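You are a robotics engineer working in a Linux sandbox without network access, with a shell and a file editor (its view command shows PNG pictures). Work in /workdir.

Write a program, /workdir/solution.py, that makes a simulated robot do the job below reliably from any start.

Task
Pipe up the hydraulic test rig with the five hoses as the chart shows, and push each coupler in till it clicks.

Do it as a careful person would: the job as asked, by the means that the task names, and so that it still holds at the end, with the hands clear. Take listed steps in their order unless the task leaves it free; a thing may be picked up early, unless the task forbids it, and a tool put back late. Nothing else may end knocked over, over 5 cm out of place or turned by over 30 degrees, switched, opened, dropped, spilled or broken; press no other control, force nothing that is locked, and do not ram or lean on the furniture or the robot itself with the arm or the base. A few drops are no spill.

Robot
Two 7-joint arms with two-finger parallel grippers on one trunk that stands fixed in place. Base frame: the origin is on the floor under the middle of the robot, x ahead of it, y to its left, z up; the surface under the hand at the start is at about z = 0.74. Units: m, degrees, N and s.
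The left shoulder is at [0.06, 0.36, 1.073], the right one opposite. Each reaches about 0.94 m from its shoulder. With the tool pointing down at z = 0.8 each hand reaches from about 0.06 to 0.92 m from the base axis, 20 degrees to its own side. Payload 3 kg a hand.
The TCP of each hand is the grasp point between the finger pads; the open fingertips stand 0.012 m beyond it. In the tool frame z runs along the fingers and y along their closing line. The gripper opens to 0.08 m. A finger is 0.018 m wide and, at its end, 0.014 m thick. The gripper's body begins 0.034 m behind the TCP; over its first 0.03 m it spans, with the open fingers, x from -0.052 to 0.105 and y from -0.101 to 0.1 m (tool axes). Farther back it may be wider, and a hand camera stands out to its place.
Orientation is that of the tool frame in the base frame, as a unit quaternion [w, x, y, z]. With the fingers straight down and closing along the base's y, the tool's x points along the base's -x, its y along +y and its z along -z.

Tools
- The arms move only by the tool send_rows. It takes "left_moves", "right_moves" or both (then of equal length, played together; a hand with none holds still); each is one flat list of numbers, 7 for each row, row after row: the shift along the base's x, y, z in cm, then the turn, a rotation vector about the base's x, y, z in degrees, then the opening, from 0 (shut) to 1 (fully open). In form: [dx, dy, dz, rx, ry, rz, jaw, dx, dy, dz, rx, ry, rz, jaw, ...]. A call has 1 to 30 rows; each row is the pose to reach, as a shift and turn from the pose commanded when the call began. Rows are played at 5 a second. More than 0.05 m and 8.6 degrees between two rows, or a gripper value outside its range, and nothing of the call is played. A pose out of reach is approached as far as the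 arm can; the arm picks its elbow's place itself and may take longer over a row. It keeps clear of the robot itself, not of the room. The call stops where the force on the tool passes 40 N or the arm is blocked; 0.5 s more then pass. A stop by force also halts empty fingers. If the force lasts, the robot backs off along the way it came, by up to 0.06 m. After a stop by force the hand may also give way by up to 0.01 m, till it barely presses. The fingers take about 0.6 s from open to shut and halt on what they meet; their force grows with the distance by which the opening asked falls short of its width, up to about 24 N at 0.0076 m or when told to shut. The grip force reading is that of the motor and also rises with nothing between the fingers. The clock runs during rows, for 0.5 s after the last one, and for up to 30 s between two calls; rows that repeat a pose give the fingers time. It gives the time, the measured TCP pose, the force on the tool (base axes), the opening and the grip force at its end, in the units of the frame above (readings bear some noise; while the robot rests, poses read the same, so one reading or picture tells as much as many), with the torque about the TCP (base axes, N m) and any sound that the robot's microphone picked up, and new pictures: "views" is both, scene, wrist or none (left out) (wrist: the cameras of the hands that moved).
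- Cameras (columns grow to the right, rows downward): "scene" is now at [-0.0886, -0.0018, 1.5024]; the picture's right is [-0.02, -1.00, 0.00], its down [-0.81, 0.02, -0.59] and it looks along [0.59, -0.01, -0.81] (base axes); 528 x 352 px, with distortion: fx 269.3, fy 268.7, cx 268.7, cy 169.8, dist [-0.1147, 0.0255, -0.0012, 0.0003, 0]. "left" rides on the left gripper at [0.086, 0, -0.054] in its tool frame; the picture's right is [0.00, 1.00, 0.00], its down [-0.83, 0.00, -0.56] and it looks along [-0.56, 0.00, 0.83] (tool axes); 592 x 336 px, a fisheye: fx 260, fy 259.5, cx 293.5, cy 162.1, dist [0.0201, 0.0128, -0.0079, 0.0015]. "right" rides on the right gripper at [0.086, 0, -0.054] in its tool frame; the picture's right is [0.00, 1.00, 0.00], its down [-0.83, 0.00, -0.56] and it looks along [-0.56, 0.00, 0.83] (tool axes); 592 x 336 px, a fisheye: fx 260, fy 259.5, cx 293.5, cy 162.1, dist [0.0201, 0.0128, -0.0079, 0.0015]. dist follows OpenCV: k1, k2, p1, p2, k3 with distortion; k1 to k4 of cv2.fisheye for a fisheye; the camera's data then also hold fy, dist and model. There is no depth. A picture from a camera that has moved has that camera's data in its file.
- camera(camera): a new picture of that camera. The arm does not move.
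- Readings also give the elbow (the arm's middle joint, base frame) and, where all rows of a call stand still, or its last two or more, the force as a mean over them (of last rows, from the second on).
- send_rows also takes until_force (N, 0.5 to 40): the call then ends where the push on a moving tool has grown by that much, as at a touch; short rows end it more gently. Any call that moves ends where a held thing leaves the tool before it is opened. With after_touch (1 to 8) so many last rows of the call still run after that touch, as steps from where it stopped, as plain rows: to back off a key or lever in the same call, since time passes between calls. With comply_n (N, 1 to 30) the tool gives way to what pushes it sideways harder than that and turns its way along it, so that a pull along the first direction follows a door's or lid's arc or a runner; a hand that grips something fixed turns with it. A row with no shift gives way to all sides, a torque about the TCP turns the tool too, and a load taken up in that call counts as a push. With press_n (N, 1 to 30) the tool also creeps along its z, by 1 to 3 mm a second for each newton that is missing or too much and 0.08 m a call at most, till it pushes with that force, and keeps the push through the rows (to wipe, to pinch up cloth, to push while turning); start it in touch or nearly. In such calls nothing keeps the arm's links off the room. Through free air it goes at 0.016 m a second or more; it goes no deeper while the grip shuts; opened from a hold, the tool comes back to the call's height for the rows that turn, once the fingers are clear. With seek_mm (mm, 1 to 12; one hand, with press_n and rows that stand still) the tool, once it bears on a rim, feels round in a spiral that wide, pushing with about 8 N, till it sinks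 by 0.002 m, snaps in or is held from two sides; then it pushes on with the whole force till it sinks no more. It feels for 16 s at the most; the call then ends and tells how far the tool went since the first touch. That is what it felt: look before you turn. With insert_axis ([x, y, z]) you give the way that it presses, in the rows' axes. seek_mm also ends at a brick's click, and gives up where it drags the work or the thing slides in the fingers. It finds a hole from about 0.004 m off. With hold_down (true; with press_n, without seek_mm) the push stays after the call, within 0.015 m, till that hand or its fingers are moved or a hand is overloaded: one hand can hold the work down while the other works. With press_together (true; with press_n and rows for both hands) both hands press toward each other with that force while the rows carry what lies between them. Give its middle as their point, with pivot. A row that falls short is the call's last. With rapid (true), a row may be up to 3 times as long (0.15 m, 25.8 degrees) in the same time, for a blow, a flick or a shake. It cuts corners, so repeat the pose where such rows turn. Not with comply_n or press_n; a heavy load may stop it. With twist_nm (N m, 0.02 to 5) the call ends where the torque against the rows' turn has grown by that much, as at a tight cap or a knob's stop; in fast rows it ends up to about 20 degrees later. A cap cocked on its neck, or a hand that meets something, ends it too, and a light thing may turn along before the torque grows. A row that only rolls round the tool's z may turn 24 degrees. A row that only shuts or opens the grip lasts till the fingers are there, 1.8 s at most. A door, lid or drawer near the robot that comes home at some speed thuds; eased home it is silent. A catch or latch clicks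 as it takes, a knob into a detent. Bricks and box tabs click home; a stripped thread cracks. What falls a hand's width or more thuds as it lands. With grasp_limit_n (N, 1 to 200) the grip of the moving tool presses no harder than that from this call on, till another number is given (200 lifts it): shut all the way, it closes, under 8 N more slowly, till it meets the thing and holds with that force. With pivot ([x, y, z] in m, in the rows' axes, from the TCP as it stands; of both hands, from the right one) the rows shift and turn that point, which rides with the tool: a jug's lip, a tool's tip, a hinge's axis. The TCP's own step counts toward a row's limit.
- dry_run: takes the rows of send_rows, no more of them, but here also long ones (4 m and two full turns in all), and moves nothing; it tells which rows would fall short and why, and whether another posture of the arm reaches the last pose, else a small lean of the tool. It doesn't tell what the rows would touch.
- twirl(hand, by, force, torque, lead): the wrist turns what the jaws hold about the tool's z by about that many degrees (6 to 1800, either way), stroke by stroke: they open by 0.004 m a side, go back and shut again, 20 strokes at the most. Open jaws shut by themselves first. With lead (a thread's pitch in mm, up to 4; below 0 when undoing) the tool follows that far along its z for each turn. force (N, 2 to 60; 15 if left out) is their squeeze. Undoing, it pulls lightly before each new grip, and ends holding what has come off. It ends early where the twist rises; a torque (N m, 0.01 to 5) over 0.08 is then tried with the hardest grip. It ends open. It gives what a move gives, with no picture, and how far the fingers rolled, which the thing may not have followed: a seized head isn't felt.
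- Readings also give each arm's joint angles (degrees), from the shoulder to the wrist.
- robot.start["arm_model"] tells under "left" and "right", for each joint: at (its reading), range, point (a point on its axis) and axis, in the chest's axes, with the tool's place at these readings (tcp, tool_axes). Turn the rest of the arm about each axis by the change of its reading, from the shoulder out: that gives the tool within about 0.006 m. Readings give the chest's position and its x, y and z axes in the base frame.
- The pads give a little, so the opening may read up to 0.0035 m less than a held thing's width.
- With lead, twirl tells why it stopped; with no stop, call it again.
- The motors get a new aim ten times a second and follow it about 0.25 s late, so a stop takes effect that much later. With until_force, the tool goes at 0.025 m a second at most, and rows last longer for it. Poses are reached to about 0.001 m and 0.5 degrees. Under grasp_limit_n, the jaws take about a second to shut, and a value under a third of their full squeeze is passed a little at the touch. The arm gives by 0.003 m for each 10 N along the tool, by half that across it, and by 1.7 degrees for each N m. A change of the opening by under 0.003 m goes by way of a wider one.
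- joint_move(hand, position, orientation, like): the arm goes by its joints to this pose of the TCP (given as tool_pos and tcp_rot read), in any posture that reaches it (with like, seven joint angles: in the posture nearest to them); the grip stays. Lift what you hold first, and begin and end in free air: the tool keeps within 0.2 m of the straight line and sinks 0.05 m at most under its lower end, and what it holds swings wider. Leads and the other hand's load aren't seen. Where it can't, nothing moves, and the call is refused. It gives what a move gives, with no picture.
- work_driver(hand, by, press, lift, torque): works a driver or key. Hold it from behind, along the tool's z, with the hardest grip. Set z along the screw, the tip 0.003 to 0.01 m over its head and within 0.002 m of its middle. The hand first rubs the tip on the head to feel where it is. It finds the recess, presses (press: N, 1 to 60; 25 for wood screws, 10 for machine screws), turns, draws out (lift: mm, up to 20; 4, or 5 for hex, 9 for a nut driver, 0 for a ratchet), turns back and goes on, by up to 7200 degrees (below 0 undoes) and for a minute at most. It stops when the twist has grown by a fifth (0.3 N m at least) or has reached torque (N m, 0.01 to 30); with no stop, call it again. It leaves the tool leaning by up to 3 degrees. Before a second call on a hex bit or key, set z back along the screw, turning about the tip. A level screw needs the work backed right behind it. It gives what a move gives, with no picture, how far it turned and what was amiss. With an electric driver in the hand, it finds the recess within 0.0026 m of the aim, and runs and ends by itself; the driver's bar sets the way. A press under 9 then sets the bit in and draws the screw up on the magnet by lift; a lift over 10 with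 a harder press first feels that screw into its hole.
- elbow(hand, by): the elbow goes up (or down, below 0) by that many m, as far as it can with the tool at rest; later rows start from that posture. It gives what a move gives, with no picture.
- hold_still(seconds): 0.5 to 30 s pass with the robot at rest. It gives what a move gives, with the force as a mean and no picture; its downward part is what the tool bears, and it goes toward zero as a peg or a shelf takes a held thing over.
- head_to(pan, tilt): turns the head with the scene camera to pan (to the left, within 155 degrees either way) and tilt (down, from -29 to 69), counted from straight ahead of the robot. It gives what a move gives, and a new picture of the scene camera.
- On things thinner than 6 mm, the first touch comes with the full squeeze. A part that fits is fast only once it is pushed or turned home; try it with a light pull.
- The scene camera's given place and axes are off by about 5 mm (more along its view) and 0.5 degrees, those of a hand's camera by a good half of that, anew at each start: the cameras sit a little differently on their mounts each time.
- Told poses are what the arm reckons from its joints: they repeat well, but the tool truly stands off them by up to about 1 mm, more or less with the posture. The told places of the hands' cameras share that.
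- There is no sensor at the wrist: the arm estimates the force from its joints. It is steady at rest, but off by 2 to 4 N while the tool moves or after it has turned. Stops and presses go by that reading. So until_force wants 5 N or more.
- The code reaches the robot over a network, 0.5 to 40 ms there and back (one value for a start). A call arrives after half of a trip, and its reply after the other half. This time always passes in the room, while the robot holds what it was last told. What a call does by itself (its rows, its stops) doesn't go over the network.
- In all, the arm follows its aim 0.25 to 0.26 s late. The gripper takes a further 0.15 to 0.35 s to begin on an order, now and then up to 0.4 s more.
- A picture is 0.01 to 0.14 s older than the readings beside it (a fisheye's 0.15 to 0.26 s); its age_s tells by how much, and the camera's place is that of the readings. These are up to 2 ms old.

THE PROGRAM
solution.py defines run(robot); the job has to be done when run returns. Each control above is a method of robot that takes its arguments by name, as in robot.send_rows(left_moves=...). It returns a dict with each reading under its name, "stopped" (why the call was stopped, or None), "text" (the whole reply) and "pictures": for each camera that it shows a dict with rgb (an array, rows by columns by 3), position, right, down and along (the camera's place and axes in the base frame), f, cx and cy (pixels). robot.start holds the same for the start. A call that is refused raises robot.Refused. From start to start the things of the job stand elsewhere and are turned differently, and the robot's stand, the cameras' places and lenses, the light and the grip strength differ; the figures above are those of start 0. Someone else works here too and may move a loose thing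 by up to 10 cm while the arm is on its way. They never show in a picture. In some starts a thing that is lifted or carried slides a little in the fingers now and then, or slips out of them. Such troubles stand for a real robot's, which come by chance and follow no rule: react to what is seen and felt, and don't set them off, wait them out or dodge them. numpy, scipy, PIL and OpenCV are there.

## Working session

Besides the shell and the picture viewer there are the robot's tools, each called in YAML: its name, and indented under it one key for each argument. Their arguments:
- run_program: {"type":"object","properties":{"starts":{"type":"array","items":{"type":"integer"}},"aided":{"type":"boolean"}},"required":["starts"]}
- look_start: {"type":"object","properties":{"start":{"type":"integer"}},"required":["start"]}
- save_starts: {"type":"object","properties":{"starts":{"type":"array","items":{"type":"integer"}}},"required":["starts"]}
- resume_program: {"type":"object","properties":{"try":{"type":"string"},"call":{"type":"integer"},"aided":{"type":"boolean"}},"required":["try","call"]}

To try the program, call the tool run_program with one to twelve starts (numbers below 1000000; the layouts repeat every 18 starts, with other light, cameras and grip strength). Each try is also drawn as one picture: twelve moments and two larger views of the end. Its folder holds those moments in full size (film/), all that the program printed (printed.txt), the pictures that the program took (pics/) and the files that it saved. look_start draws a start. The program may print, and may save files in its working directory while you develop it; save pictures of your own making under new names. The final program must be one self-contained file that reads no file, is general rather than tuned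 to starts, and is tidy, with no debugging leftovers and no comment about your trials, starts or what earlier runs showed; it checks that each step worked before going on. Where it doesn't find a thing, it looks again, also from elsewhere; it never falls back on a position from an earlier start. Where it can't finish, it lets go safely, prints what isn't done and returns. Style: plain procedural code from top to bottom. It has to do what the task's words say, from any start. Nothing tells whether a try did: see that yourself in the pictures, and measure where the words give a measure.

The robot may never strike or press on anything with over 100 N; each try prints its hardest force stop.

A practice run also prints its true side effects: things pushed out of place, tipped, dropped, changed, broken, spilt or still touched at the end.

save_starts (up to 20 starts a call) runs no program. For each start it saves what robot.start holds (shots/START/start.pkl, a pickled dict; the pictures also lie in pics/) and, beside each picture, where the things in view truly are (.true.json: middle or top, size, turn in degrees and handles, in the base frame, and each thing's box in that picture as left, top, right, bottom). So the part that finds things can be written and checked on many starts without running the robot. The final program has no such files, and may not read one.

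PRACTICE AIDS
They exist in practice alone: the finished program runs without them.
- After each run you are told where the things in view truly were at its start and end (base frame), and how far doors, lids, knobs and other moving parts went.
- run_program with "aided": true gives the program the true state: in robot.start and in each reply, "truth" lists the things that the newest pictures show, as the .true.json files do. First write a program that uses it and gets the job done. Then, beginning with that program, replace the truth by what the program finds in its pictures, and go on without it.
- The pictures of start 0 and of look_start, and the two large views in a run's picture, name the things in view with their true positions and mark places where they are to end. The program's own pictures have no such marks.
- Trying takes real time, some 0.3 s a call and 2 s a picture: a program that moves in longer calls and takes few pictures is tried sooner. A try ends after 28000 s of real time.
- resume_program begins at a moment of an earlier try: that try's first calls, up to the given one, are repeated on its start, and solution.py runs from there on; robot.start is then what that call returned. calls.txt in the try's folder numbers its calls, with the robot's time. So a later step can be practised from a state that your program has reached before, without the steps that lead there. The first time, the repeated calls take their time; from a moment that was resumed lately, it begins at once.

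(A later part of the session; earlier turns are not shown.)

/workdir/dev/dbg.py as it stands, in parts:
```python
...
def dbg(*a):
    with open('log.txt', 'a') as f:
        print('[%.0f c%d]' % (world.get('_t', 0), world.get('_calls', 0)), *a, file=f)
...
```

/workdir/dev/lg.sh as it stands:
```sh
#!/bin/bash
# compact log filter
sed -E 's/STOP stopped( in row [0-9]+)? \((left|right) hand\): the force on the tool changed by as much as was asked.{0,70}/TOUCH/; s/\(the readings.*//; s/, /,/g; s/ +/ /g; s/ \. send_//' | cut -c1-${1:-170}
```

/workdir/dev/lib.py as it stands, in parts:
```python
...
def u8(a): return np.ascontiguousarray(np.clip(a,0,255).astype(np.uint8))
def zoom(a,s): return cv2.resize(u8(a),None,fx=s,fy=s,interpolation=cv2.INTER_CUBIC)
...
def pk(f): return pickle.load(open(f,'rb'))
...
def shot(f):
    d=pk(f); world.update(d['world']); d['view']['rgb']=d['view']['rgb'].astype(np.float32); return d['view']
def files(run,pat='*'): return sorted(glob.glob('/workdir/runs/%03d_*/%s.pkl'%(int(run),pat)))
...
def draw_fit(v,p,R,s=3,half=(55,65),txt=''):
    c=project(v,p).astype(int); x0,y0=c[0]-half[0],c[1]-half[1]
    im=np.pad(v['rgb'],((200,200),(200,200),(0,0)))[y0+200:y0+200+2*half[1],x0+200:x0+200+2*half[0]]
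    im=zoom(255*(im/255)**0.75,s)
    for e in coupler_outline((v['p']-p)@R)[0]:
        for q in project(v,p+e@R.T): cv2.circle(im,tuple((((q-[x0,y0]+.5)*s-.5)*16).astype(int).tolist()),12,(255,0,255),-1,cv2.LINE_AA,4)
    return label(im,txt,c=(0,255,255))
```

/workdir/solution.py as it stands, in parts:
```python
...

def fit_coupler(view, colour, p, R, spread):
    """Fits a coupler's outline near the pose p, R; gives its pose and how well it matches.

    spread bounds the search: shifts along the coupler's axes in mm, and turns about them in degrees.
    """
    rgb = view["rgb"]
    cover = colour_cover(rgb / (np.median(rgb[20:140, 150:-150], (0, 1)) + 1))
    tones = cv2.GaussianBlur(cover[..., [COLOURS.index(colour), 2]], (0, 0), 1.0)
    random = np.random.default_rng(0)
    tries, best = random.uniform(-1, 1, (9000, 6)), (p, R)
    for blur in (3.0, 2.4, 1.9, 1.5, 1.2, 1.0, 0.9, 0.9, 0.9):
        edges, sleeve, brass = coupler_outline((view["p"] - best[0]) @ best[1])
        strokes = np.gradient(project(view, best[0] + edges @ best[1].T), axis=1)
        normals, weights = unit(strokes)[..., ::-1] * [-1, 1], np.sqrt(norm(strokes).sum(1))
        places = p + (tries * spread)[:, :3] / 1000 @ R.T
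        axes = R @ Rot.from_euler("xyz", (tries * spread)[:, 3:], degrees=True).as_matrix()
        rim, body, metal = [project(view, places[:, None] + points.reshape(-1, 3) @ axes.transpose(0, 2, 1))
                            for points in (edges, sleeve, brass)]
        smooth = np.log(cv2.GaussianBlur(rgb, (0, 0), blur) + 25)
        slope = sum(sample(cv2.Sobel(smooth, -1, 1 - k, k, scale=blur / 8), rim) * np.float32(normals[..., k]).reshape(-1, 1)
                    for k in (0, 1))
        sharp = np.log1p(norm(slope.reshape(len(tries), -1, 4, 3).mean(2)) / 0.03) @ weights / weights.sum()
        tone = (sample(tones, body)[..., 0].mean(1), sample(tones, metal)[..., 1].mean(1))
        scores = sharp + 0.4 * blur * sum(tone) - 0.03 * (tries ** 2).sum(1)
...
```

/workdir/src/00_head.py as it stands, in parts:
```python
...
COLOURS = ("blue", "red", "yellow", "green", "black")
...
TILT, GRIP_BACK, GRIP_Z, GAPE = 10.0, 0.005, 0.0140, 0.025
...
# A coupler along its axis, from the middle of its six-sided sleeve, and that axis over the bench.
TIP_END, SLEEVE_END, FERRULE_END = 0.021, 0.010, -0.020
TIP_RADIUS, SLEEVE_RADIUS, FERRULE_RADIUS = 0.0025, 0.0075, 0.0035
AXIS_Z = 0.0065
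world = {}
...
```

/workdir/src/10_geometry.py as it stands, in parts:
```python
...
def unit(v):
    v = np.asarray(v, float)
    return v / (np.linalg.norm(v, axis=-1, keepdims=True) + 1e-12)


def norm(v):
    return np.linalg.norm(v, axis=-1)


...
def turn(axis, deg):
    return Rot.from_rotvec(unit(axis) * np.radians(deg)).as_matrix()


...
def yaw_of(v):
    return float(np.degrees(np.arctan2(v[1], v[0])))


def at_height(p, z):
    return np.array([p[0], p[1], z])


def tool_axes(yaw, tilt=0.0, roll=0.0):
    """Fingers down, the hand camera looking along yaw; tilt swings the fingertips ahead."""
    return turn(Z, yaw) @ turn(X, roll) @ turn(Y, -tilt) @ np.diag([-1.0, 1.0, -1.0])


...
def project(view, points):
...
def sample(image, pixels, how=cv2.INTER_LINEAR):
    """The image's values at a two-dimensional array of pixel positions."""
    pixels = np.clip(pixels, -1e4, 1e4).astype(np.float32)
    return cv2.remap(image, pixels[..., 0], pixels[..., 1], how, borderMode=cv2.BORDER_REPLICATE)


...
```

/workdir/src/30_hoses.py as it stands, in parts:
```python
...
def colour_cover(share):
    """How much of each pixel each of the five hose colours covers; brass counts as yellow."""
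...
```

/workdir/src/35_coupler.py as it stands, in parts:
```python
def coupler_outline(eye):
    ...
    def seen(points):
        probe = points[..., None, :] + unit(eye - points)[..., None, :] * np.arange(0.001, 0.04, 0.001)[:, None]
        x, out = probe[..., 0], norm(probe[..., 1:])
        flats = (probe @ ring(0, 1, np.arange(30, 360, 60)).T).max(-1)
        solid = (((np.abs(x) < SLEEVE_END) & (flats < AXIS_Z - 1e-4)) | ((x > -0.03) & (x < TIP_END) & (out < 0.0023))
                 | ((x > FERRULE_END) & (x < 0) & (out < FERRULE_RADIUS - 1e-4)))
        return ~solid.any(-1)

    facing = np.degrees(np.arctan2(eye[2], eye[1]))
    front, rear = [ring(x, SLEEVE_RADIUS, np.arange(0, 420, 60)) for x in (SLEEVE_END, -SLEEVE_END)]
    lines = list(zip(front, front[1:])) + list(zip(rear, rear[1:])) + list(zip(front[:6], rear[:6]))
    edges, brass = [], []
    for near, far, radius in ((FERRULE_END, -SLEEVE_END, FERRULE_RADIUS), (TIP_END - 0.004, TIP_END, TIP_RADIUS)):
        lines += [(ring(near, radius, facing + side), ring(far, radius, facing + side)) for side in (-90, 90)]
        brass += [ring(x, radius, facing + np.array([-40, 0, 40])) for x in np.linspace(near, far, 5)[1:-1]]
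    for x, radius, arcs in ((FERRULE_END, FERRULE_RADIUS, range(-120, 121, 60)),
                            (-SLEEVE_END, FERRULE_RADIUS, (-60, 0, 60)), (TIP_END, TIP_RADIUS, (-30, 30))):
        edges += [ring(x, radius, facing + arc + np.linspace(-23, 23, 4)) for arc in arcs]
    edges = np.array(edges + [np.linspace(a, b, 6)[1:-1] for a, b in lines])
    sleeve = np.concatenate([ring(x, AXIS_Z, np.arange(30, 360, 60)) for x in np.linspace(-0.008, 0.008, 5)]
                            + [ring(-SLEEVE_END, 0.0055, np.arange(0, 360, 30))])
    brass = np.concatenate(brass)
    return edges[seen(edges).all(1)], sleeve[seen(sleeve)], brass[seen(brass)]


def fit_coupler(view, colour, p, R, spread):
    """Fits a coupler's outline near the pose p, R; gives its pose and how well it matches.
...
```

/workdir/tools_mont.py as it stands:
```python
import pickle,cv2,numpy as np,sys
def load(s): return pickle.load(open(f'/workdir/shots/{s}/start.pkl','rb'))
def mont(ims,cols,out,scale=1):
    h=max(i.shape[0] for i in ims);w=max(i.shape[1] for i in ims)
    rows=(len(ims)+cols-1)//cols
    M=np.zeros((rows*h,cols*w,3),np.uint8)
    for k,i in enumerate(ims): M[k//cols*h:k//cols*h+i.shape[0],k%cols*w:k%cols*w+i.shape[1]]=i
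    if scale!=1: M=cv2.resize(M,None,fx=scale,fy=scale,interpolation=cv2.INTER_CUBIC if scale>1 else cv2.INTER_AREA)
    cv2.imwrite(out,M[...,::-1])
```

View /workdir/tmp/a.png

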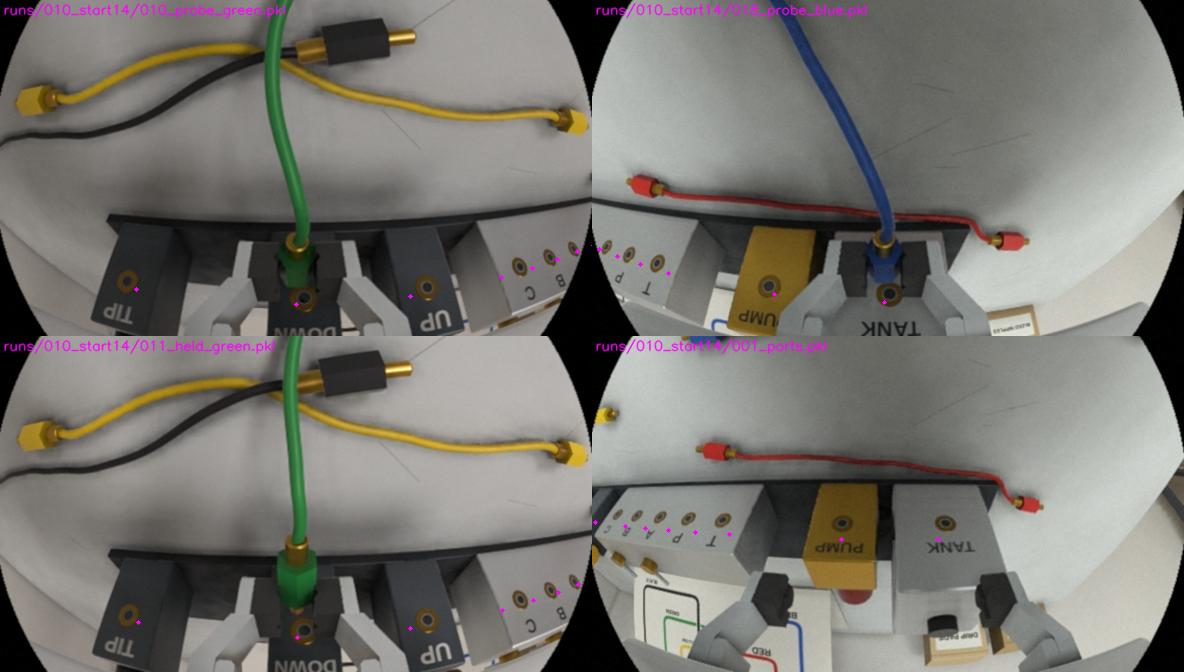

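```bash
cd /workdir && grep -A9 'c118] fit' runs/010_start1/log.txt | dev/lg.sh 130; grep -B1 -A6 'c186] ring' runs/010_start1/log.txt | dev/lg.sh 130; grep -h 'changed by' runs/010_start1/log.txt | sed 's/.*STOP//' | sed 's/row [0-9]*//' | sort | uniq -c; sed -n 125,127p runs/010_start1/calls.txt | cut -c1-400
cat > tmp/x.py <<'E'
import sys; sys.path.insert(0,'/workdir'); exec(open('/workdir/dev/lib.py').read())
os.environ['V']='1'
ims=[]
for f in [f for f in files(10,'*held*')+files(10,'*probe*') if 'start1/' in f or 'start8/' in f]: 
    v=shot(f); h=pk(f)['hand']; hp,hR=world[h]['held']; col=f[:-4].split('_')[-1]
    ims.append((f,draw_fit(v,v['tool_p']+v['tool_R']@hp,v['tool_R']@hR,2,half=(44,52),txt=f[18:-4])))
mont([i for f,i in sorted(ims,key=lambda a:a[0])][:18],6,'tmp/a.png')
E
python3 tmp/x.py
```

```text
[142 c118] fit yellow [ -0.2 -0.1 -1.2 -16.8 -0.4 0.2] sharp 1.02 tone 0.48 1.00
[142 c118] ring [-0. -0.2 0.6]
[144 c119] r [-31.3,0.7,58.7] F [-0.3,-0.1,0.1] w 0.0118 33.0 q 50 40 -11 106 1 26 41 
[144 c119] off [-4.8 0.5 0.2]
[145 c120] r [-26.9,0.3,57.5] F [1.0,-0.7,-0.5] w 0.0118 33.0 q 50 41 -11 105 1 26 41 TOUCH
[145 c120] depth -0.0004
[146 c121] r [-64.7,-0.7,57.3] F [0.4,-0.7,-0.6] w 0.0118 32.9 q 53 38 -12 112 0 24 44 
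[146 c122] pic 19 held_yellow right
[146 c122] fit yellow [-0.5 1.4 -1. 35.4 -0.8 -0.4] sharp 0.85 tone 0.44 0.98
[146 c122] ring [ 0. -0.2 0.6]
[222 c186] fit black [ -0.7 0.2 -1.2 -20.4 0.3 -0.3] sharp 1.23 tone 0.95 0.19
[222 c186] ring [0. 0.1 0.6]
[223 c187] r [-30.8,-72.9,58.4] F [-1.1,-0.2,0.2] w 0.0118 33.5 q 74 44 -38 114 43 28 8 
[223 c187] off [-4.2 0.6 -0.5]
[225 c188] r [-22.1,-73.4,59.0] F [-4.8,-1.0,1.5] w 0.0118 33.2 q 73 45 -38 112 42 29 8 
[225 c188] depth 0.0045
[227 c189] r [-15.5,-73.4,59.5] F [-0.6,-0.7,0.0] w 0.0118 33.0 q 72 46 -38 111 42 30 8 TOUCHrd: snap
[227 c189] depth 0.0111 True
     28  stopped in  (right hand): the force on the tool changed by as much as was asked; the commanded pose now lies on the row's line, as far along as t
      3  stopped in  (right hand): the force on the tool changed by as much as was asked; the commanded pose now lies on the row's line, as far along as t heard: snap
125 150.7 s send_rows
126 150.7 s camera
127 152.0 s send_rows
```

View /workdir/tmp/a.png

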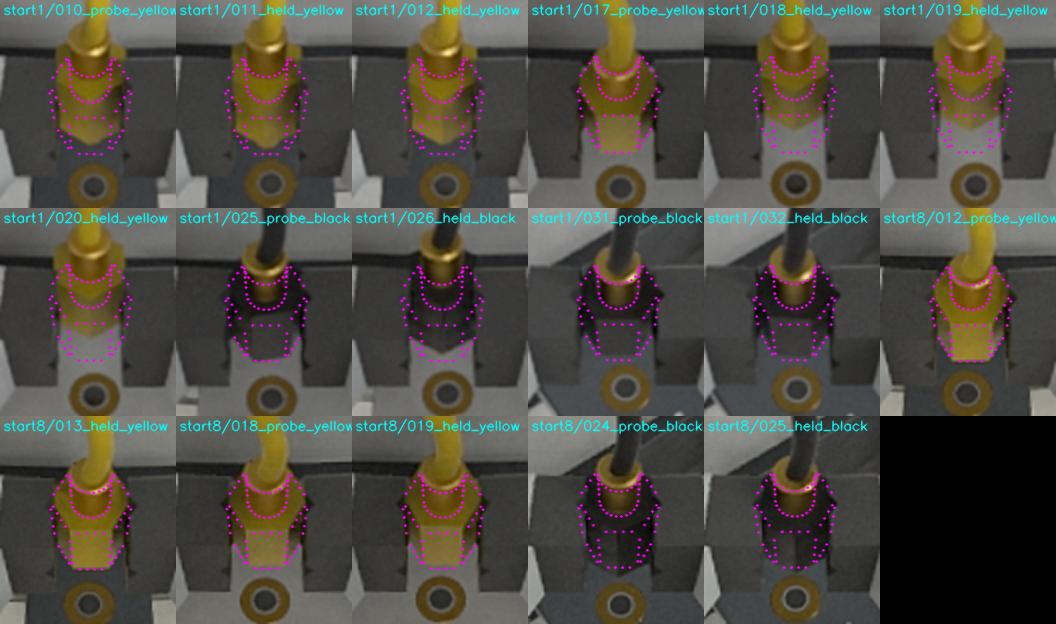

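```bash
cd /workdir && cat > tmp/x.py <<'E'
import sys; sys.path.insert(0,'/workdir'); exec(open('/workdir/dev/lib.py').read())
# side views of lying couplers for exact dimensions
ims=[]
for f,col in [('runs/010_start14/010_probe_green.pkl','black'),('runs/009_start1/008_close_yellow.pkl','yellow'),('runs/009_start11/012_close_red.pkl','red')]:
    v=shot(f)
    o=min([o for o in world['_truth'] if o['name']==col+' hose coupler'],key=lambda o:norm(o['centre']-v['p']))
    yaw=105 if col=='black' else yaw_of(-v['tool_R'][:,0])
    p,R,m=fit_coupler(v,col,at_height(o['centre'],0.7465),turn(Z,yaw),[4,4,0.3,6,0.1,10])
    print(o,(1000*(o['centre']-p)@R).round(1),norm(p-v['p']),unit((v['p']-p)@R).round(2))
    a=np.arange(-0.025,0.025,0.00005); b=np.arange(-0.009,0.009,0.00005); n=unit(np.cross(v['p']-p,R[:,0]))
    im=u8(1.3*sample(v['rgb'],project(v,p+a[None,:,None]*R[:,0]+b[:,None,None]*n),cv2.INTER_CUBIC))
    for x in range(-24,25,2):
        for y in range(-8,9,1): cv2.circle(im,(500+20*x,180+20*y),1+(x%10==0 and y%4==0),(255,0,255),-1)
    ims.append(im)
mont(ims,1,'tmp/a.png')
E
python3 tmp/x.py
```

```text
{'name': 'black hose coupler', 'centre': [0.448, -0.249, 0.746], 'size': [0.013, 0.015, 0.04], 'yaw': 95.0, 'tilt': 90, 'foot_top_z': [0.74, 0.753]} [ 0.6  0.5 -0.4] 0.08935893882017404 [-0.15  0.37  0.92]
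{'name': 'yellow hose coupler', 'centre': [0.431, -0.093, 0.746], 'size': [0.013, 0.015, 0.04], 'yaw': 18.0, 'tilt': 90, 'foot_top_z': [0.74, 0.753]} [ 1.9  0.4 -0.5] 0.13279933121544163 [-0.74  0.04  0.67]
{'name': 'red hose coupler', 'centre': [0.433, 0.099, 0.746], 'size': [0.013, 0.015, 0.04], 'yaw': 105.0, 'tilt': 90, 'foot_top_z': [0.74, 0.753]} [ 1.8 -0.2 -0.4] 0.1375011589779083 [-0.74  0.04  0.67]
```

View /workdir/tmp/a.png

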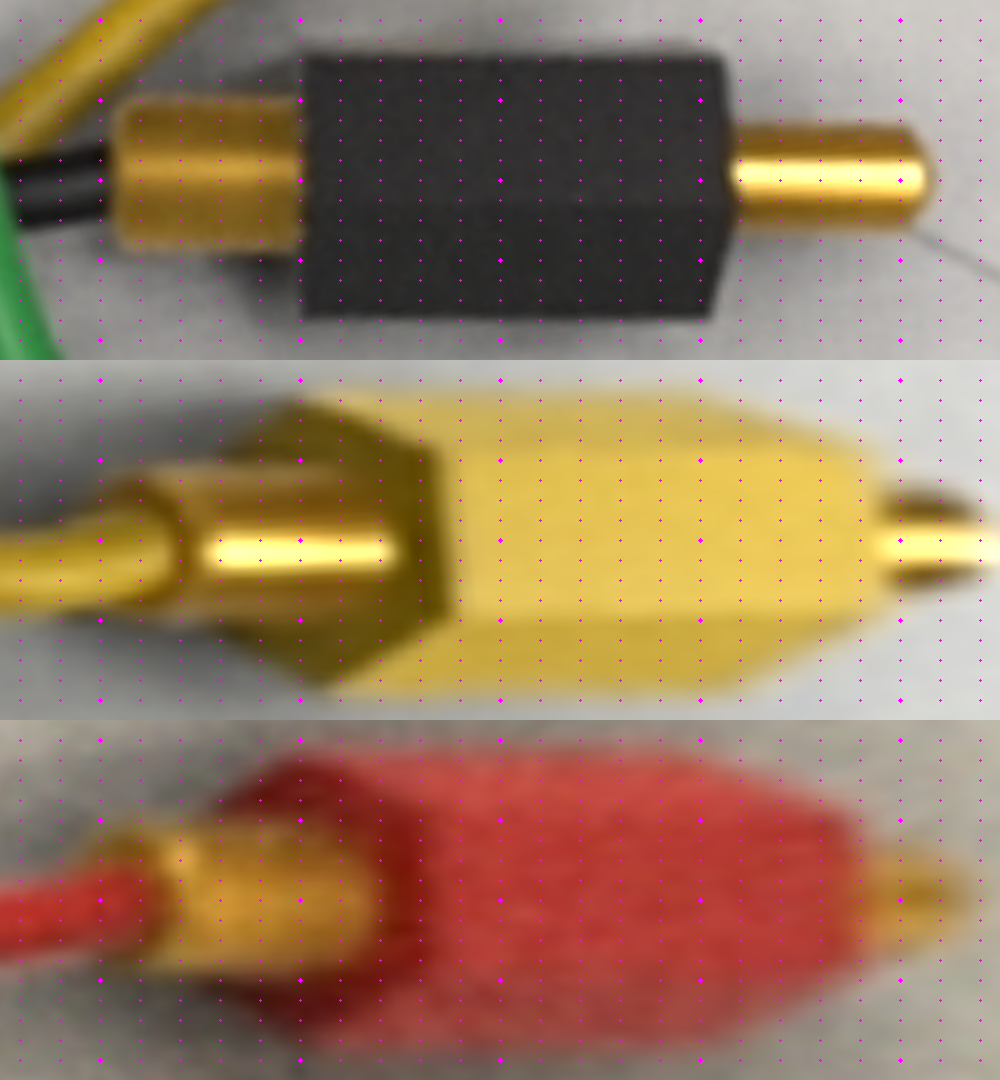

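```bash
cd /workdir && python3 - <<'E'
s=open('src/00_head.py').read()
s=s.replace('0.021, 0.010, -0.020','0.020, 0.010, -0.0195').replace('0.0025, 0.0075, 0.0035','0.0025, 0.0075, 0.0038')
open('src/00_head.py','w').write(s)
s=open('src/35_coupler.py').read()
s=s.replace("(TIP_END - 0.004, TIP_END, TIP_RADIUS)","(0.015, 0.019, TIP_RADIUS)").replace("(TIP_END, TIP_RADIUS, (-30, 30))","(0.019, TIP_RADIUS, (-30, 30))").replace("(x < TIP_END)","(x < 0.019)")
open('src/35_coupler.py','w').write(s)
E
cat > dev/evh.py <<'E'
import sys; sys.path.insert(0,'/workdir'); exec(open('/workdir/dev/lib.py').read())
from multiprocessing import Pool
cv2.setNumThreads(1)
def one(f):
    v=shot(f); col=f[:-4].split('_')[-1]
    R0=v['tool_R']@tool_axes(0,TILT).T; p0=v['tool_p']+R0@[GRIP_BACK,0,AXIS_Z-GRIP_Z]
    o=min([o for o in world['_truth'] if o['name']==col+' hose coupler'],key=lambda o:norm(o['centre']-p0))
    t=time.time()
    if 'fit_held' in globals(): p,R,m=fit_held(v,col)
    else: p,R,m=fit_coupler(v,col,p0-0.001*R0[:,2],R0@turn(X,30*(v['width']<0.0127)),[5,2,4,10,12,1.5])
    t=time.time()-t
    return f[14:-4],v['width'],1000*(o['centre']-p0)@R0,o.get('tilt'),1000*(p-o['centre'])@R0,np.degrees(np.arcsin(-R[2,0])),m,draw_fit(v,p,R,2,half=(44,48),txt=f[23:-4]),t,o
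if __name__=='__main__':
    fs=sum([files(r,'*held*')+files(r,'*probe*') for r in sys.argv[1].split(',')],[])
    res=Pool(2).map(one,fs)
    E=np.array([np.r_[r[4],abs(r[5])-abs(90-r[3]),r[5]] for r in res]); med=np.median(E,0)
    print(len(res),'median',med.round(2),'mad',(1.48*np.median(abs(E-med),0)).round(2),'sd',E.std(0).round(2),'t',np.mean([r[8] for r in res]).round(2),'min match',np.sort([r[6] for r in res])[:5].round(2))
    bad=np.argsort(-(abs(E-med)[:,:4]/[2,1,.7,2]).max(1))[:12]
    for i in bad: r=res[i]; print(r[0],r[1],'true',r[2].round(1),r[3],'err',r[4].round(1),'pitch %.1f m %.2f'%r[5:7])
    mont([res[i][7] for i in bad],6,'tmp/a.png')
E
python3 dev/evh.py 9,10
```

```text
55 median [-2.54  0.03 -0.74  1.37  0.42] mad [2.51 0.8  1.94 4.47 6.57] sd [2.57 0.6  2.3  6.28 7.44] t 0.28 min match [0.47 0.64 0.69 0.85 0.88]
009_start11/025_held_blue 0.0135 true [3.6 0.  0. ] 90 err [-5.9 -0.2 -5.8] pitch 14.3 m 0.91
010_start14/018_probe_blue 0.0134 true [ 0.7 -0.  -0.1] 90 err [-4.5 -0.1 -5.6] pitch 10.1 m 1.05
010_start11/016_probe_red 0.0135 true [ 2.3  0.7 -0.4] 90 err [-3.9 -0.8 -5.4] pitch 14.3 m 1.06
009_start1/026_held_blue 0.0134 true [ 2.  -0.6 -0.4] 91 err [-3.9 -0.  -5.4] pitch 12.1 m 0.92
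009_start8/032_held_green 0.0134 true [ 3.7 -0.1 -0.9] 90 err [-6.2  0.4 -4.5] pitch 14.6 m 1.09
010_start11/022_probe_red 0.0135 true [3.1 0.6 0.2] 89 err [-4.6 -0.9 -5.3] pitch 14.6 m 1.14
009_start11/014_held_red 0.0135 true [ 4.   0.1 -0.5] 90 err [-6.1 -0.2 -4.6] pitch 14.4 m 1.13
010_start11/017_held_red 0.0135 true [ 2.3  0.4 -0.7] 86 err [-2.5 -0.8 -5.1] pitch 14.6 m 1.10
009_start1/025_held_blue 0.0134 true [ 1.8 -0.3 -0.6] 90 err [-5.2  0.1 -4.7] pitch 13.8 m 0.93
010_start11/023_held_red 0.0135 true [ 3.6  0.8 -0.3] 91 err [-5.8 -1.  -5.1] pitch 14.1 m 1.16
009_start11/019_held_blue 0.0135 true [ 4.   0.7 -0.3] 91 err [-5.  -0.5 -4.7] pitch 10.2 m 1.00
010_start14/013_held_green 0.0117 true [-10.6  -0.7  -5. ] 102 err [4.6 0.7 1.2] pitch -2.3 m 0.47
```

View /workdir/tmp/a.png

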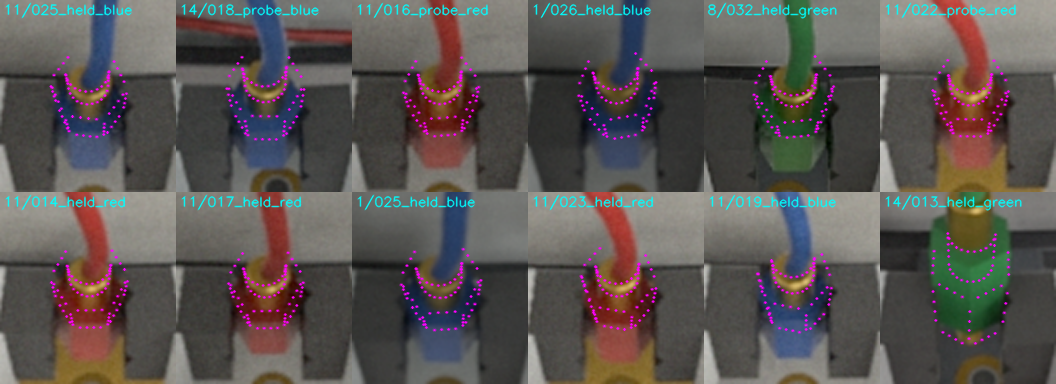

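```bash
cd /workdir && cat > src/35_coupler.py <<'E'


def coupler_outline(eye):
    """What an eye behind a coupler sees of it, in its own frame.

    That is: edges of four points, whether each turns brighter (1) or darker (-1) toward the tip,
    and points on the sleeve, on the brass and just beyond the sleeve.
    """
    def ring(along, radius, degrees):
        angle = np.radians(degrees)
        return np.stack([along + 0 * angle, radius * np.cos(angle), radius * np.sin(angle)], -1)

    def solid(points):
        x, out = points[..., 0], norm(points[..., 1:])
        flats = (points @ ring(0, 1, np.arange(30, 360, 60)).T).max(-1)
        return (((np.abs(x) < SLEEVE_END) & (flats < AXIS_Z - 1e-4)) | ((x > -0.03) & (x < 0.019) & (out < 0.0023))
                | ((x > FERRULE_END) & (x < 0) & (out < FERRULE_RADIUS - 1e-4)))

    def seen(points, start=0.001):
        return ~solid(points[..., None, :] + unit(eye - points)[..., None, :] * np.arange(start, 0.04, 0.001)[:, None]).any(-1)

    def arcs(along, radius, middles):
        return [ring(along, radius, facing + middle + np.linspace(-23, 23, 4)) for middle in middles]

    def lines(starts, stops):
        return list(np.linspace(starts, stops, 6, axis=1)[:, 1:-1])

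    facing = np.degrees(np.arctan2(eye[2], eye[1]))
    flanks, crown = facing + np.array([-90, 90]), facing + np.array([-40, 0, 40])
    front, rear = [ring(x, SLEEVE_RADIUS, np.arange(0, 420, 60)) for x in (SLEEVE_END, -SLEEVE_END)]
    groups = [(lines(front[:6], front[1:]) + lines(front[:6], rear[:6]) + arcs(0.019, TIP_RADIUS, (-30, 30)), 0),
              (lines(ring(FERRULE_END, FERRULE_RADIUS, flanks), ring(-SLEEVE_END, FERRULE_RADIUS, flanks)), 0),
              (lines(ring(0.015, TIP_RADIUS, flanks), ring(0.019, TIP_RADIUS, flanks)), 0),
              (arcs(FERRULE_END, FERRULE_RADIUS, (-120, -60, 0, 60, 120)), 0),
              (arcs(-SLEEVE_END, FERRULE_RADIUS, (-60, 0, 60)), -1), (lines(rear[:6], rear[1:]), 1)]
    edges = np.array([edge for group, _ in groups for edge in group])
    signs = np.array([sign for group, sign in groups for _ in group]) * (unit(edges.mean(1)[:, 1:]) @ unit(eye[1:]) > 0.7)
    sleeve = np.concatenate([ring(x, AXIS_Z, np.arange(30, 360, 60)) for x in np.linspace(-0.008, 0.008, 5)]
                            + [ring(-SLEEVE_END, 0.0055, np.arange(0, 360, 30))])
    brass = np.concatenate([ring(x, FERRULE_RADIUS, crown) for x in (-0.018, -0.015, -0.012)] + [ring(0.017, TIP_RADIUS, crown)])
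    beyond = np.concatenate([ring(SLEEVE_END + 0.001, out, facing + np.arange(-30, 31, 10)) for out in (0.009, 0.011)])
    shown = seen(edges).all(1)
    return edges[shown], signs[shown], sleeve[seen(sleeve)], brass[seen(brass)], beyond[seen(beyond, -0.03)]


def fit_coupler(view, colour, p, R, spread):
    """Fits a coupler's outline near the pose p, R; gives its pose and how well it matches.

    spread bounds the search: shifts along the coupler's axes in mm, and turns about them in degrees.
    """
    rgb = view["rgb"]
    cover = colour_cover(rgb / (np.median(rgb[20:140, 150:-150], (0, 1)) + 1))
    tones = cv2.GaussianBlur(np.minimum(1.7 * cover[..., [COLOURS.index(colour), 2]], 1), (0, 0), 1.0)
    random = np.random.default_rng(0)
    tries, best = random.uniform(-1, 1, (12000, 6)), (p, R)
    for blur in (2.0, 1.7, 1.4, 1.2, 1.0, 0.9, 0.9, 0.9, 0.9):
        edges, signs, *patches = coupler_outline((view["p"] - best[0]) @ best[1])
        drawn = project(view, best[0] + edges @ best[1].T)
        strokes = np.gradient(drawn, axis=1)
        normals, weights = unit(strokes)[..., ::-1] * [-1, 1], np.sqrt(norm(strokes).sum(1))
        signs = signs * np.sign(normals.mean(1) @ (project(view, best[0] + 0.01 * best[1][:, 0]) - project(view, best[0])))
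        places = p + (tries * spread)[:, :3] / 1000 @ R.T
        axes = R @ Rot.from_euler("xyz", (tries * spread)[:, 3:], degrees=True).as_matrix()
        rim, sleeve, brass, beyond = [project(view, places[:, None] + points.reshape(-1, 3) @ axes.transpose(0, 2, 1))
                                      for points in (edges, *patches)]
        smooth = np.log(cv2.GaussianBlur(rgb, (0, 0), blur) + 25)
        slope = sum(sample(cv2.Sobel(smooth, -1, 1 - k, k, scale=blur / 8), rim) * np.float32(normals[..., k]).reshape(-1, 1)
                    for k in (0, 1)).reshape(len(tries), -1, 4, 3).mean(2)
        sharp = (np.log1p(norm(slope) / 0.02) * np.where(slope[..., :2].sum(-1) * signs < 0, -1, 1)) @ weights / weights.sum()
        paint = sample(tones, sleeve)[..., 0].mean(1) - 0.5 * sample(tones, beyond)[..., 0].mean(1)
        metal = sample(tones, brass)[..., 1].mean(1)
        ranks = np.argsort(0.03 * (tries ** 2).sum(1) - sharp - 0.4 * blur * (paint + metal))[:40]
        best, good = (places[ranks[0]], axes[ranks[0]]), tries[ranks]
        scatter = random.multivariate_normal(np.zeros(6), 0.5 * np.cov(good.T) + 1e-6 * np.eye(6), 1500)
        tries = np.r_[good, np.clip(good[random.integers(0, 20, 1500)] + scatter, -1.2, 1.2)]
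    dbg('fit', colour, (good[0] * spread).round(1), 'sharp %.2f tone %.2f %.2f' % (sharp[ranks[0]], paint[ranks[0]], metal[ranks[0]]))
    return (*best, float((sharp * (paint + metal) / 2)[ranks[0]]))
E
python3 - <<'E'
s=open('/workdir/src/35_coupler.py').read()
s=s.replace("def fit_coupler(view, colour, p, R, spread):","def fit_coupler(view, colour, p, R, spread, roll=0.0):").replace("(12000, 6)), (p, R)","(12000, 6)), (p, R @ turn(X, roll))").replace("(tries * spread)[:, 3:], degrees","(tries * spread)[:, 3:] + roll * X, degrees")
s+='''

def fit_held(view, colour):
    """The pose of the coupler between the fingers; a narrow grip means that they bear on its flats."""
    R = view["tool_R"] @ tool_axes(0, TILT).T
    p = view["tool_p"] + R @ [GRIP_BACK, 0.0, AXIS_Z - GRIP_Z - 0.001]
    return fit_coupler(view, colour, p, R, [7, 1.5, 4.5, 8, 11, 1], 30.0 * (view["width"] < 0.0127))
'''
open('/workdir/src/35_coupler.py','w').write(s)
E
python3 dev/evh.py 9,10
```

```text
55 median [-1.96  0.12 -0.26  0.8  -0.52] mad [2.04 0.56 0.72 1.49 2.79] sd [2.18 0.5  0.99 2.98 5.81] t 0.34 min match [1.18 1.2  1.2  1.25 1.26]
010_start1/011_held_yellow 0.0118 true [ 2.3  0.2 -3.9] 98 err [-1.6 -0.4  2.9] pitch 9.8 m 1.30
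009_start1/010_held_yellow 0.0134 true [ 3.2 -0.  -0.7] 90 err [-2.5  0.2 -1.5] pitch -9.5 m 1.47
010_start1/020_held_yellow 0.0118 true [ 1.4 -0.4 -6.7] 90 err [0.5 0.4 0.3] pitch 9.4 m 1.44
010_start1/019_held_yellow 0.0118 true [ 1.6 -0.1 -6.3] 90 err [ 0.5  0.2 -0.1] pitch 9.0 m 1.47
010_start1/018_held_yellow 0.0118 true [ 0.8 -0.2 -6.2] 90 err [ 1.2  0.2 -0.2] pitch 8.7 m 1.45
010_start11/029_held_black 0.0135 true [ 0.6 -0.2 -1.3] 91 err [-5.7  0.2  2.2] pitch 1.8 m 1.70
010_start1/012_held_yellow 0.0118 true [ 1.6 -0.2 -3.5] 95 err [-1.4  0.2 -1.5] pitch -12.8 m 1.63
010_start14/030_held_blue 0.0121 true [-4.2  0.6  1.3] 103 err [ 2.1 -0.7 -2.7] pitch -11.6 m 1.42
010_start11/028_probe_black 0.0135 true [ 0.4 -0.3 -1.2] 92 err [-4.5  0.4  2.1] pitch 1.0 m 1.75
010_start1/010_probe_yellow 0.0119 true [ 2.4 -0.  -4.1] 95 err [-2.7  0.  -0.7] pitch -12.4 m 1.61
009_start8/010_held_yellow 0.0134 true [ 3.9 -0.6 -0.5] 91 err [-1.5  0.9 -0.6] pitch -7.7 m 1.52
009_start8/011_held_yellow 0.0134 true [ 4.2 -0.1 -0.6] 92 err [-3.1  0.3 -0.2] pitch -8.5 m 1.51
```

View /workdir/tmp/a.png

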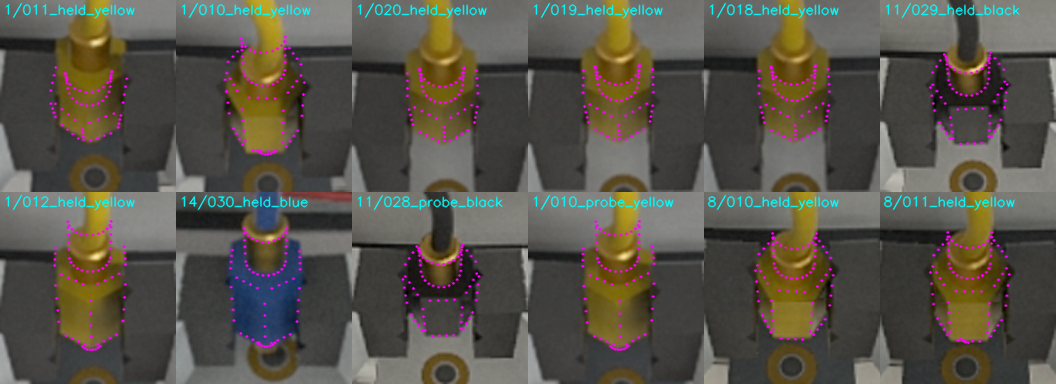

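```bash
cd /workdir && cat > tmp/x.py <<'E'
import sys; sys.path.insert(0,'/workdir'); exec(open('/workdir/dev/lib.py').read())
ims=[]
for f in ['010_start1/011_held_yellow','009_start1/010_held_yellow','009_start8/010_held_yellow','010_start8/019_held_yellow','009_start11/014_held_red','010_start14/010_probe_green']:
    v=shot('runs/'+f+'.pkl'); rgb=cv2.GaussianBlur(v['rgb'],(0,0),0.8); s=rgb/(np.median(rgb[20:140, 150:-150], (0, 1)) + 1)
    hue=(s[...,0]-s[...,1])/np.maximum(s[...,0]-s[...,2],0.05); y=colour_cover(s)[...,2]>0.3
    im=cv2.applyColorMap(u8(hue*510),cv2.COLORMAP_JET)[...,::-1]*y[...,None]
    ims.append(zoom(np.vstack([rgb[220:310,250:340],im[220:310,250:340]]),2))
mont(ims,6,'tmp/a.png')
E=[]
for f in files(9,'*close*')+files(10,'*close*'):
    v=shot(f); col=f[:-4].split('_')[-1]
    o=min([o for o in world['_truth'] if o['name']==col+' hose coupler'],key=lambda o:norm(o['centre']-v['tool_p']))
    R0=turn(Z,yaw_of(-v['tool_R'][:,0]))
    p,R,m=fit_coupler(v,col,at_height(v['tool_p']+0.005*R0[:,0],0.7465),R0,[10,10,0.2,6,3,20])
    E.append(np.r_[1000*(p-o['centre'])@R0,np.degrees(np.arcsin(-R[2,0])),m]); print(f[18:-4],pk(f)['hand'][0],E[-1][[0,1,3]].round(1),end='; ') if len(E)%3==0 else 0
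E=np.array(E); print('\n',E.mean(0).round(2),E.std(0).round(2),E.min(0).round(2),E.max(0).round(2))
E
python3 tmp/x.py
```

```text
start1/018_close_yellow r [-1.2  0.4 -0.3]; start1/034_close_black r [-1.3  0.7 -0.8]; start11/012_close_red l [-1.8  0.1 -0.7]; start11/028_close_black r [-1.1  1.4 -1. ]; start8/021_close_black r [ 0.1 -0.  -2.1]; start1/008_close_yellow r [-1.5 -0.2 -0. ]; start1/029_close_black r [-0.9  0.4 -0.3]; start11/020_close_red l [-2.2  0.3 -0.2]; start14/016_close_blue l [-0.9 -0.6 -1. ]; start8/010_close_yellow r [-2.7 -0.7 -0.2]; 
 [-1.43 -0.    0.43 -0.54  2.08] [0.67 0.6  0.24 0.58 0.21] [-2.72 -1.84 -0.51 -2.47  1.72] [0.08 1.36 0.51 0.37 2.51]
```

View /workdir/tmp/a.png

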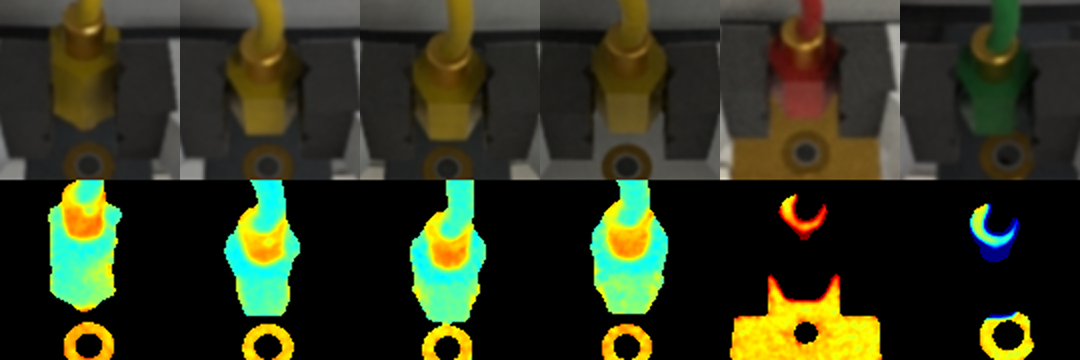

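```bash
cd /workdir && python3 - <<'E'
s=open('/workdir/src/35_coupler.py').read()
s=s.replace('''    brass = np.concatenate([ring(x, FERRULE_RADIUS, crown) for x in (-0.018, -0.015, -0.012)] + [ring(0.017, TIP_RADIUS, crown)])
''','''    brass = np.concatenate([ring(FERRULE_END, 0.0031, facing + np.arange(-90, 91, 30)), ring(0.017, TIP_RADIUS, crown)]
                           + [ring(x, FERRULE_RADIUS, crown) for x in (-0.017, -0.013)])
''')
s=s.replace('''    cover = colour_cover(rgb / (np.median(rgb[20:140, 150:-150], (0, 1)) + 1))
    tones = cv2.GaussianBlur(np.minimum(1.7 * cover[..., [COLOURS.index(colour), 2]], 1), (0, 0), 1.0)
''','''    share = cv2.GaussianBlur(rgb, (0, 0), 0.7) / (np.median(rgb[20:140, 150:-150], (0, 1)) + 1)
    tones = np.minimum(1.7 * colour_cover(share)[..., [COLOURS.index(colour), 2]], 1)
    if colour == "yellow":
        orange = np.clip(((share[..., 0] - share[..., 1]) / np.maximum(share[..., 0] - share[..., 2], 0.05) - 0.24) / 0.08, 0, 1)
        tones *= np.stack([1 - orange, orange], -1)
    tones = cv2.GaussianBlur(tones, (0, 0), 0.8)
''')
a=s.index('def fit_held')
s=s[:a]+'''def fit_held(view, colour, ahead):
    """The pose of a coupler that is held that far ahead of the TCP; a narrow grip bears on its flats."""
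    R = view["tool_R"] @ tool_axes(0, TILT).T
    p = view["tool_p"] + R @ [ahead, 0.0, AXIS_Z - GRIP_Z - 0.001]
    return fit_coupler(view, colour, p, R, [0.3, 1.5, 6, 8, 10, 0.5], 30.0 * (view["width"] < 0.0127))
'''
s=s.replace("0.03 * (tries ** 2).sum(1)","0.06 * (tries ** 2).sum(1)")
open('/workdir/src/35_coupler.py','w').write(s)
s=open('/workdir/dev/evh.py').read()
s=s.replace("    t=time.time()\n    if","    o=dict(o,centre=o['centre']-0.001*R0[:,0]); t=time.time()\n    if").replace("fit_held(v,col)","fit_held(v,col,(o['centre']-v['tool_p'])@R0[:,0])").replace("abs(r[5])-abs(90-r[3])","r[5]-(90-r[3])")
open('/workdir/dev/evh.py','w').write(s)
E
python3 dev/evh.py 9,10
```

```text
55 median [-0.    0.11 -0.72  1.79  0.55] mad [0.01 0.43 0.63 0.69 1.87] sd [0.01 0.47 0.61 1.29 3.82] t 0.33 min match [1.04 1.07 1.12 1.13 1.18]
010_start1/019_held_yellow 0.0118 true [ 0.6 -0.1 -6.3] 90 err [0.  0.1 0.4] pitch 7.0 m 1.04
010_start1/020_held_yellow 0.0118 true [ 0.4 -0.4 -6.7] 90 err [-0.   0.1 -0.9] pitch -2.6 m 1.07
010_start11/028_probe_black 0.0135 true [-0.6 -0.3 -1.2] 92 err [0.  0.3 0.7] pitch -0.1 m 1.93
010_start11/029_held_black 0.0135 true [-0.4 -0.2 -1.3] 91 err [-0.   0.1  0.6] pitch 0.3 m 1.81
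009_start11/025_held_blue 0.0135 true [2.6 0.  0. ] 90 err [-0.   0.1 -2. ] pitch 2.1 m 1.42
010_start11/011_held_black 0.0135 true [-0.8  0.4 -1.3] 91 err [ 0.  -0.5  0.5] pitch 0.9 m 1.50
010_start1/032_held_black 0.0134 true [-0.8 -0.1 -1.6] 91 err [0.  0.  0.5] pitch 0.9 m 1.44
010_start14/010_probe_green 0.0134 true [ 0.9 -0.7 -1.2] 90 err [-0.   0.7 -0.6] pitch -1.6 m 1.33
009_start11/030_held_black 0.0135 true [-0.1  0.4 -1.1] 90 err [-0.  -0.5  0.4] pitch 0.8 m 1.51
010_start11/010_probe_black 0.0135 true [-0.4  0.6 -0.9] 90 err [-0.  -0.6  0.3] pitch 0.5 m 1.53
009_start1/015_held_blue 0.0134 true [2.4 0.2 0.2] 96 err [ 0.  -0.1 -1.7] pitch -2.4 m 1.48
010_start1/018_held_yellow 0.0118 true [-0.2 -0.2 -6.2] 90 err [ 0.  -0.1 -1. ] pitch -0.7 m 1.13
```

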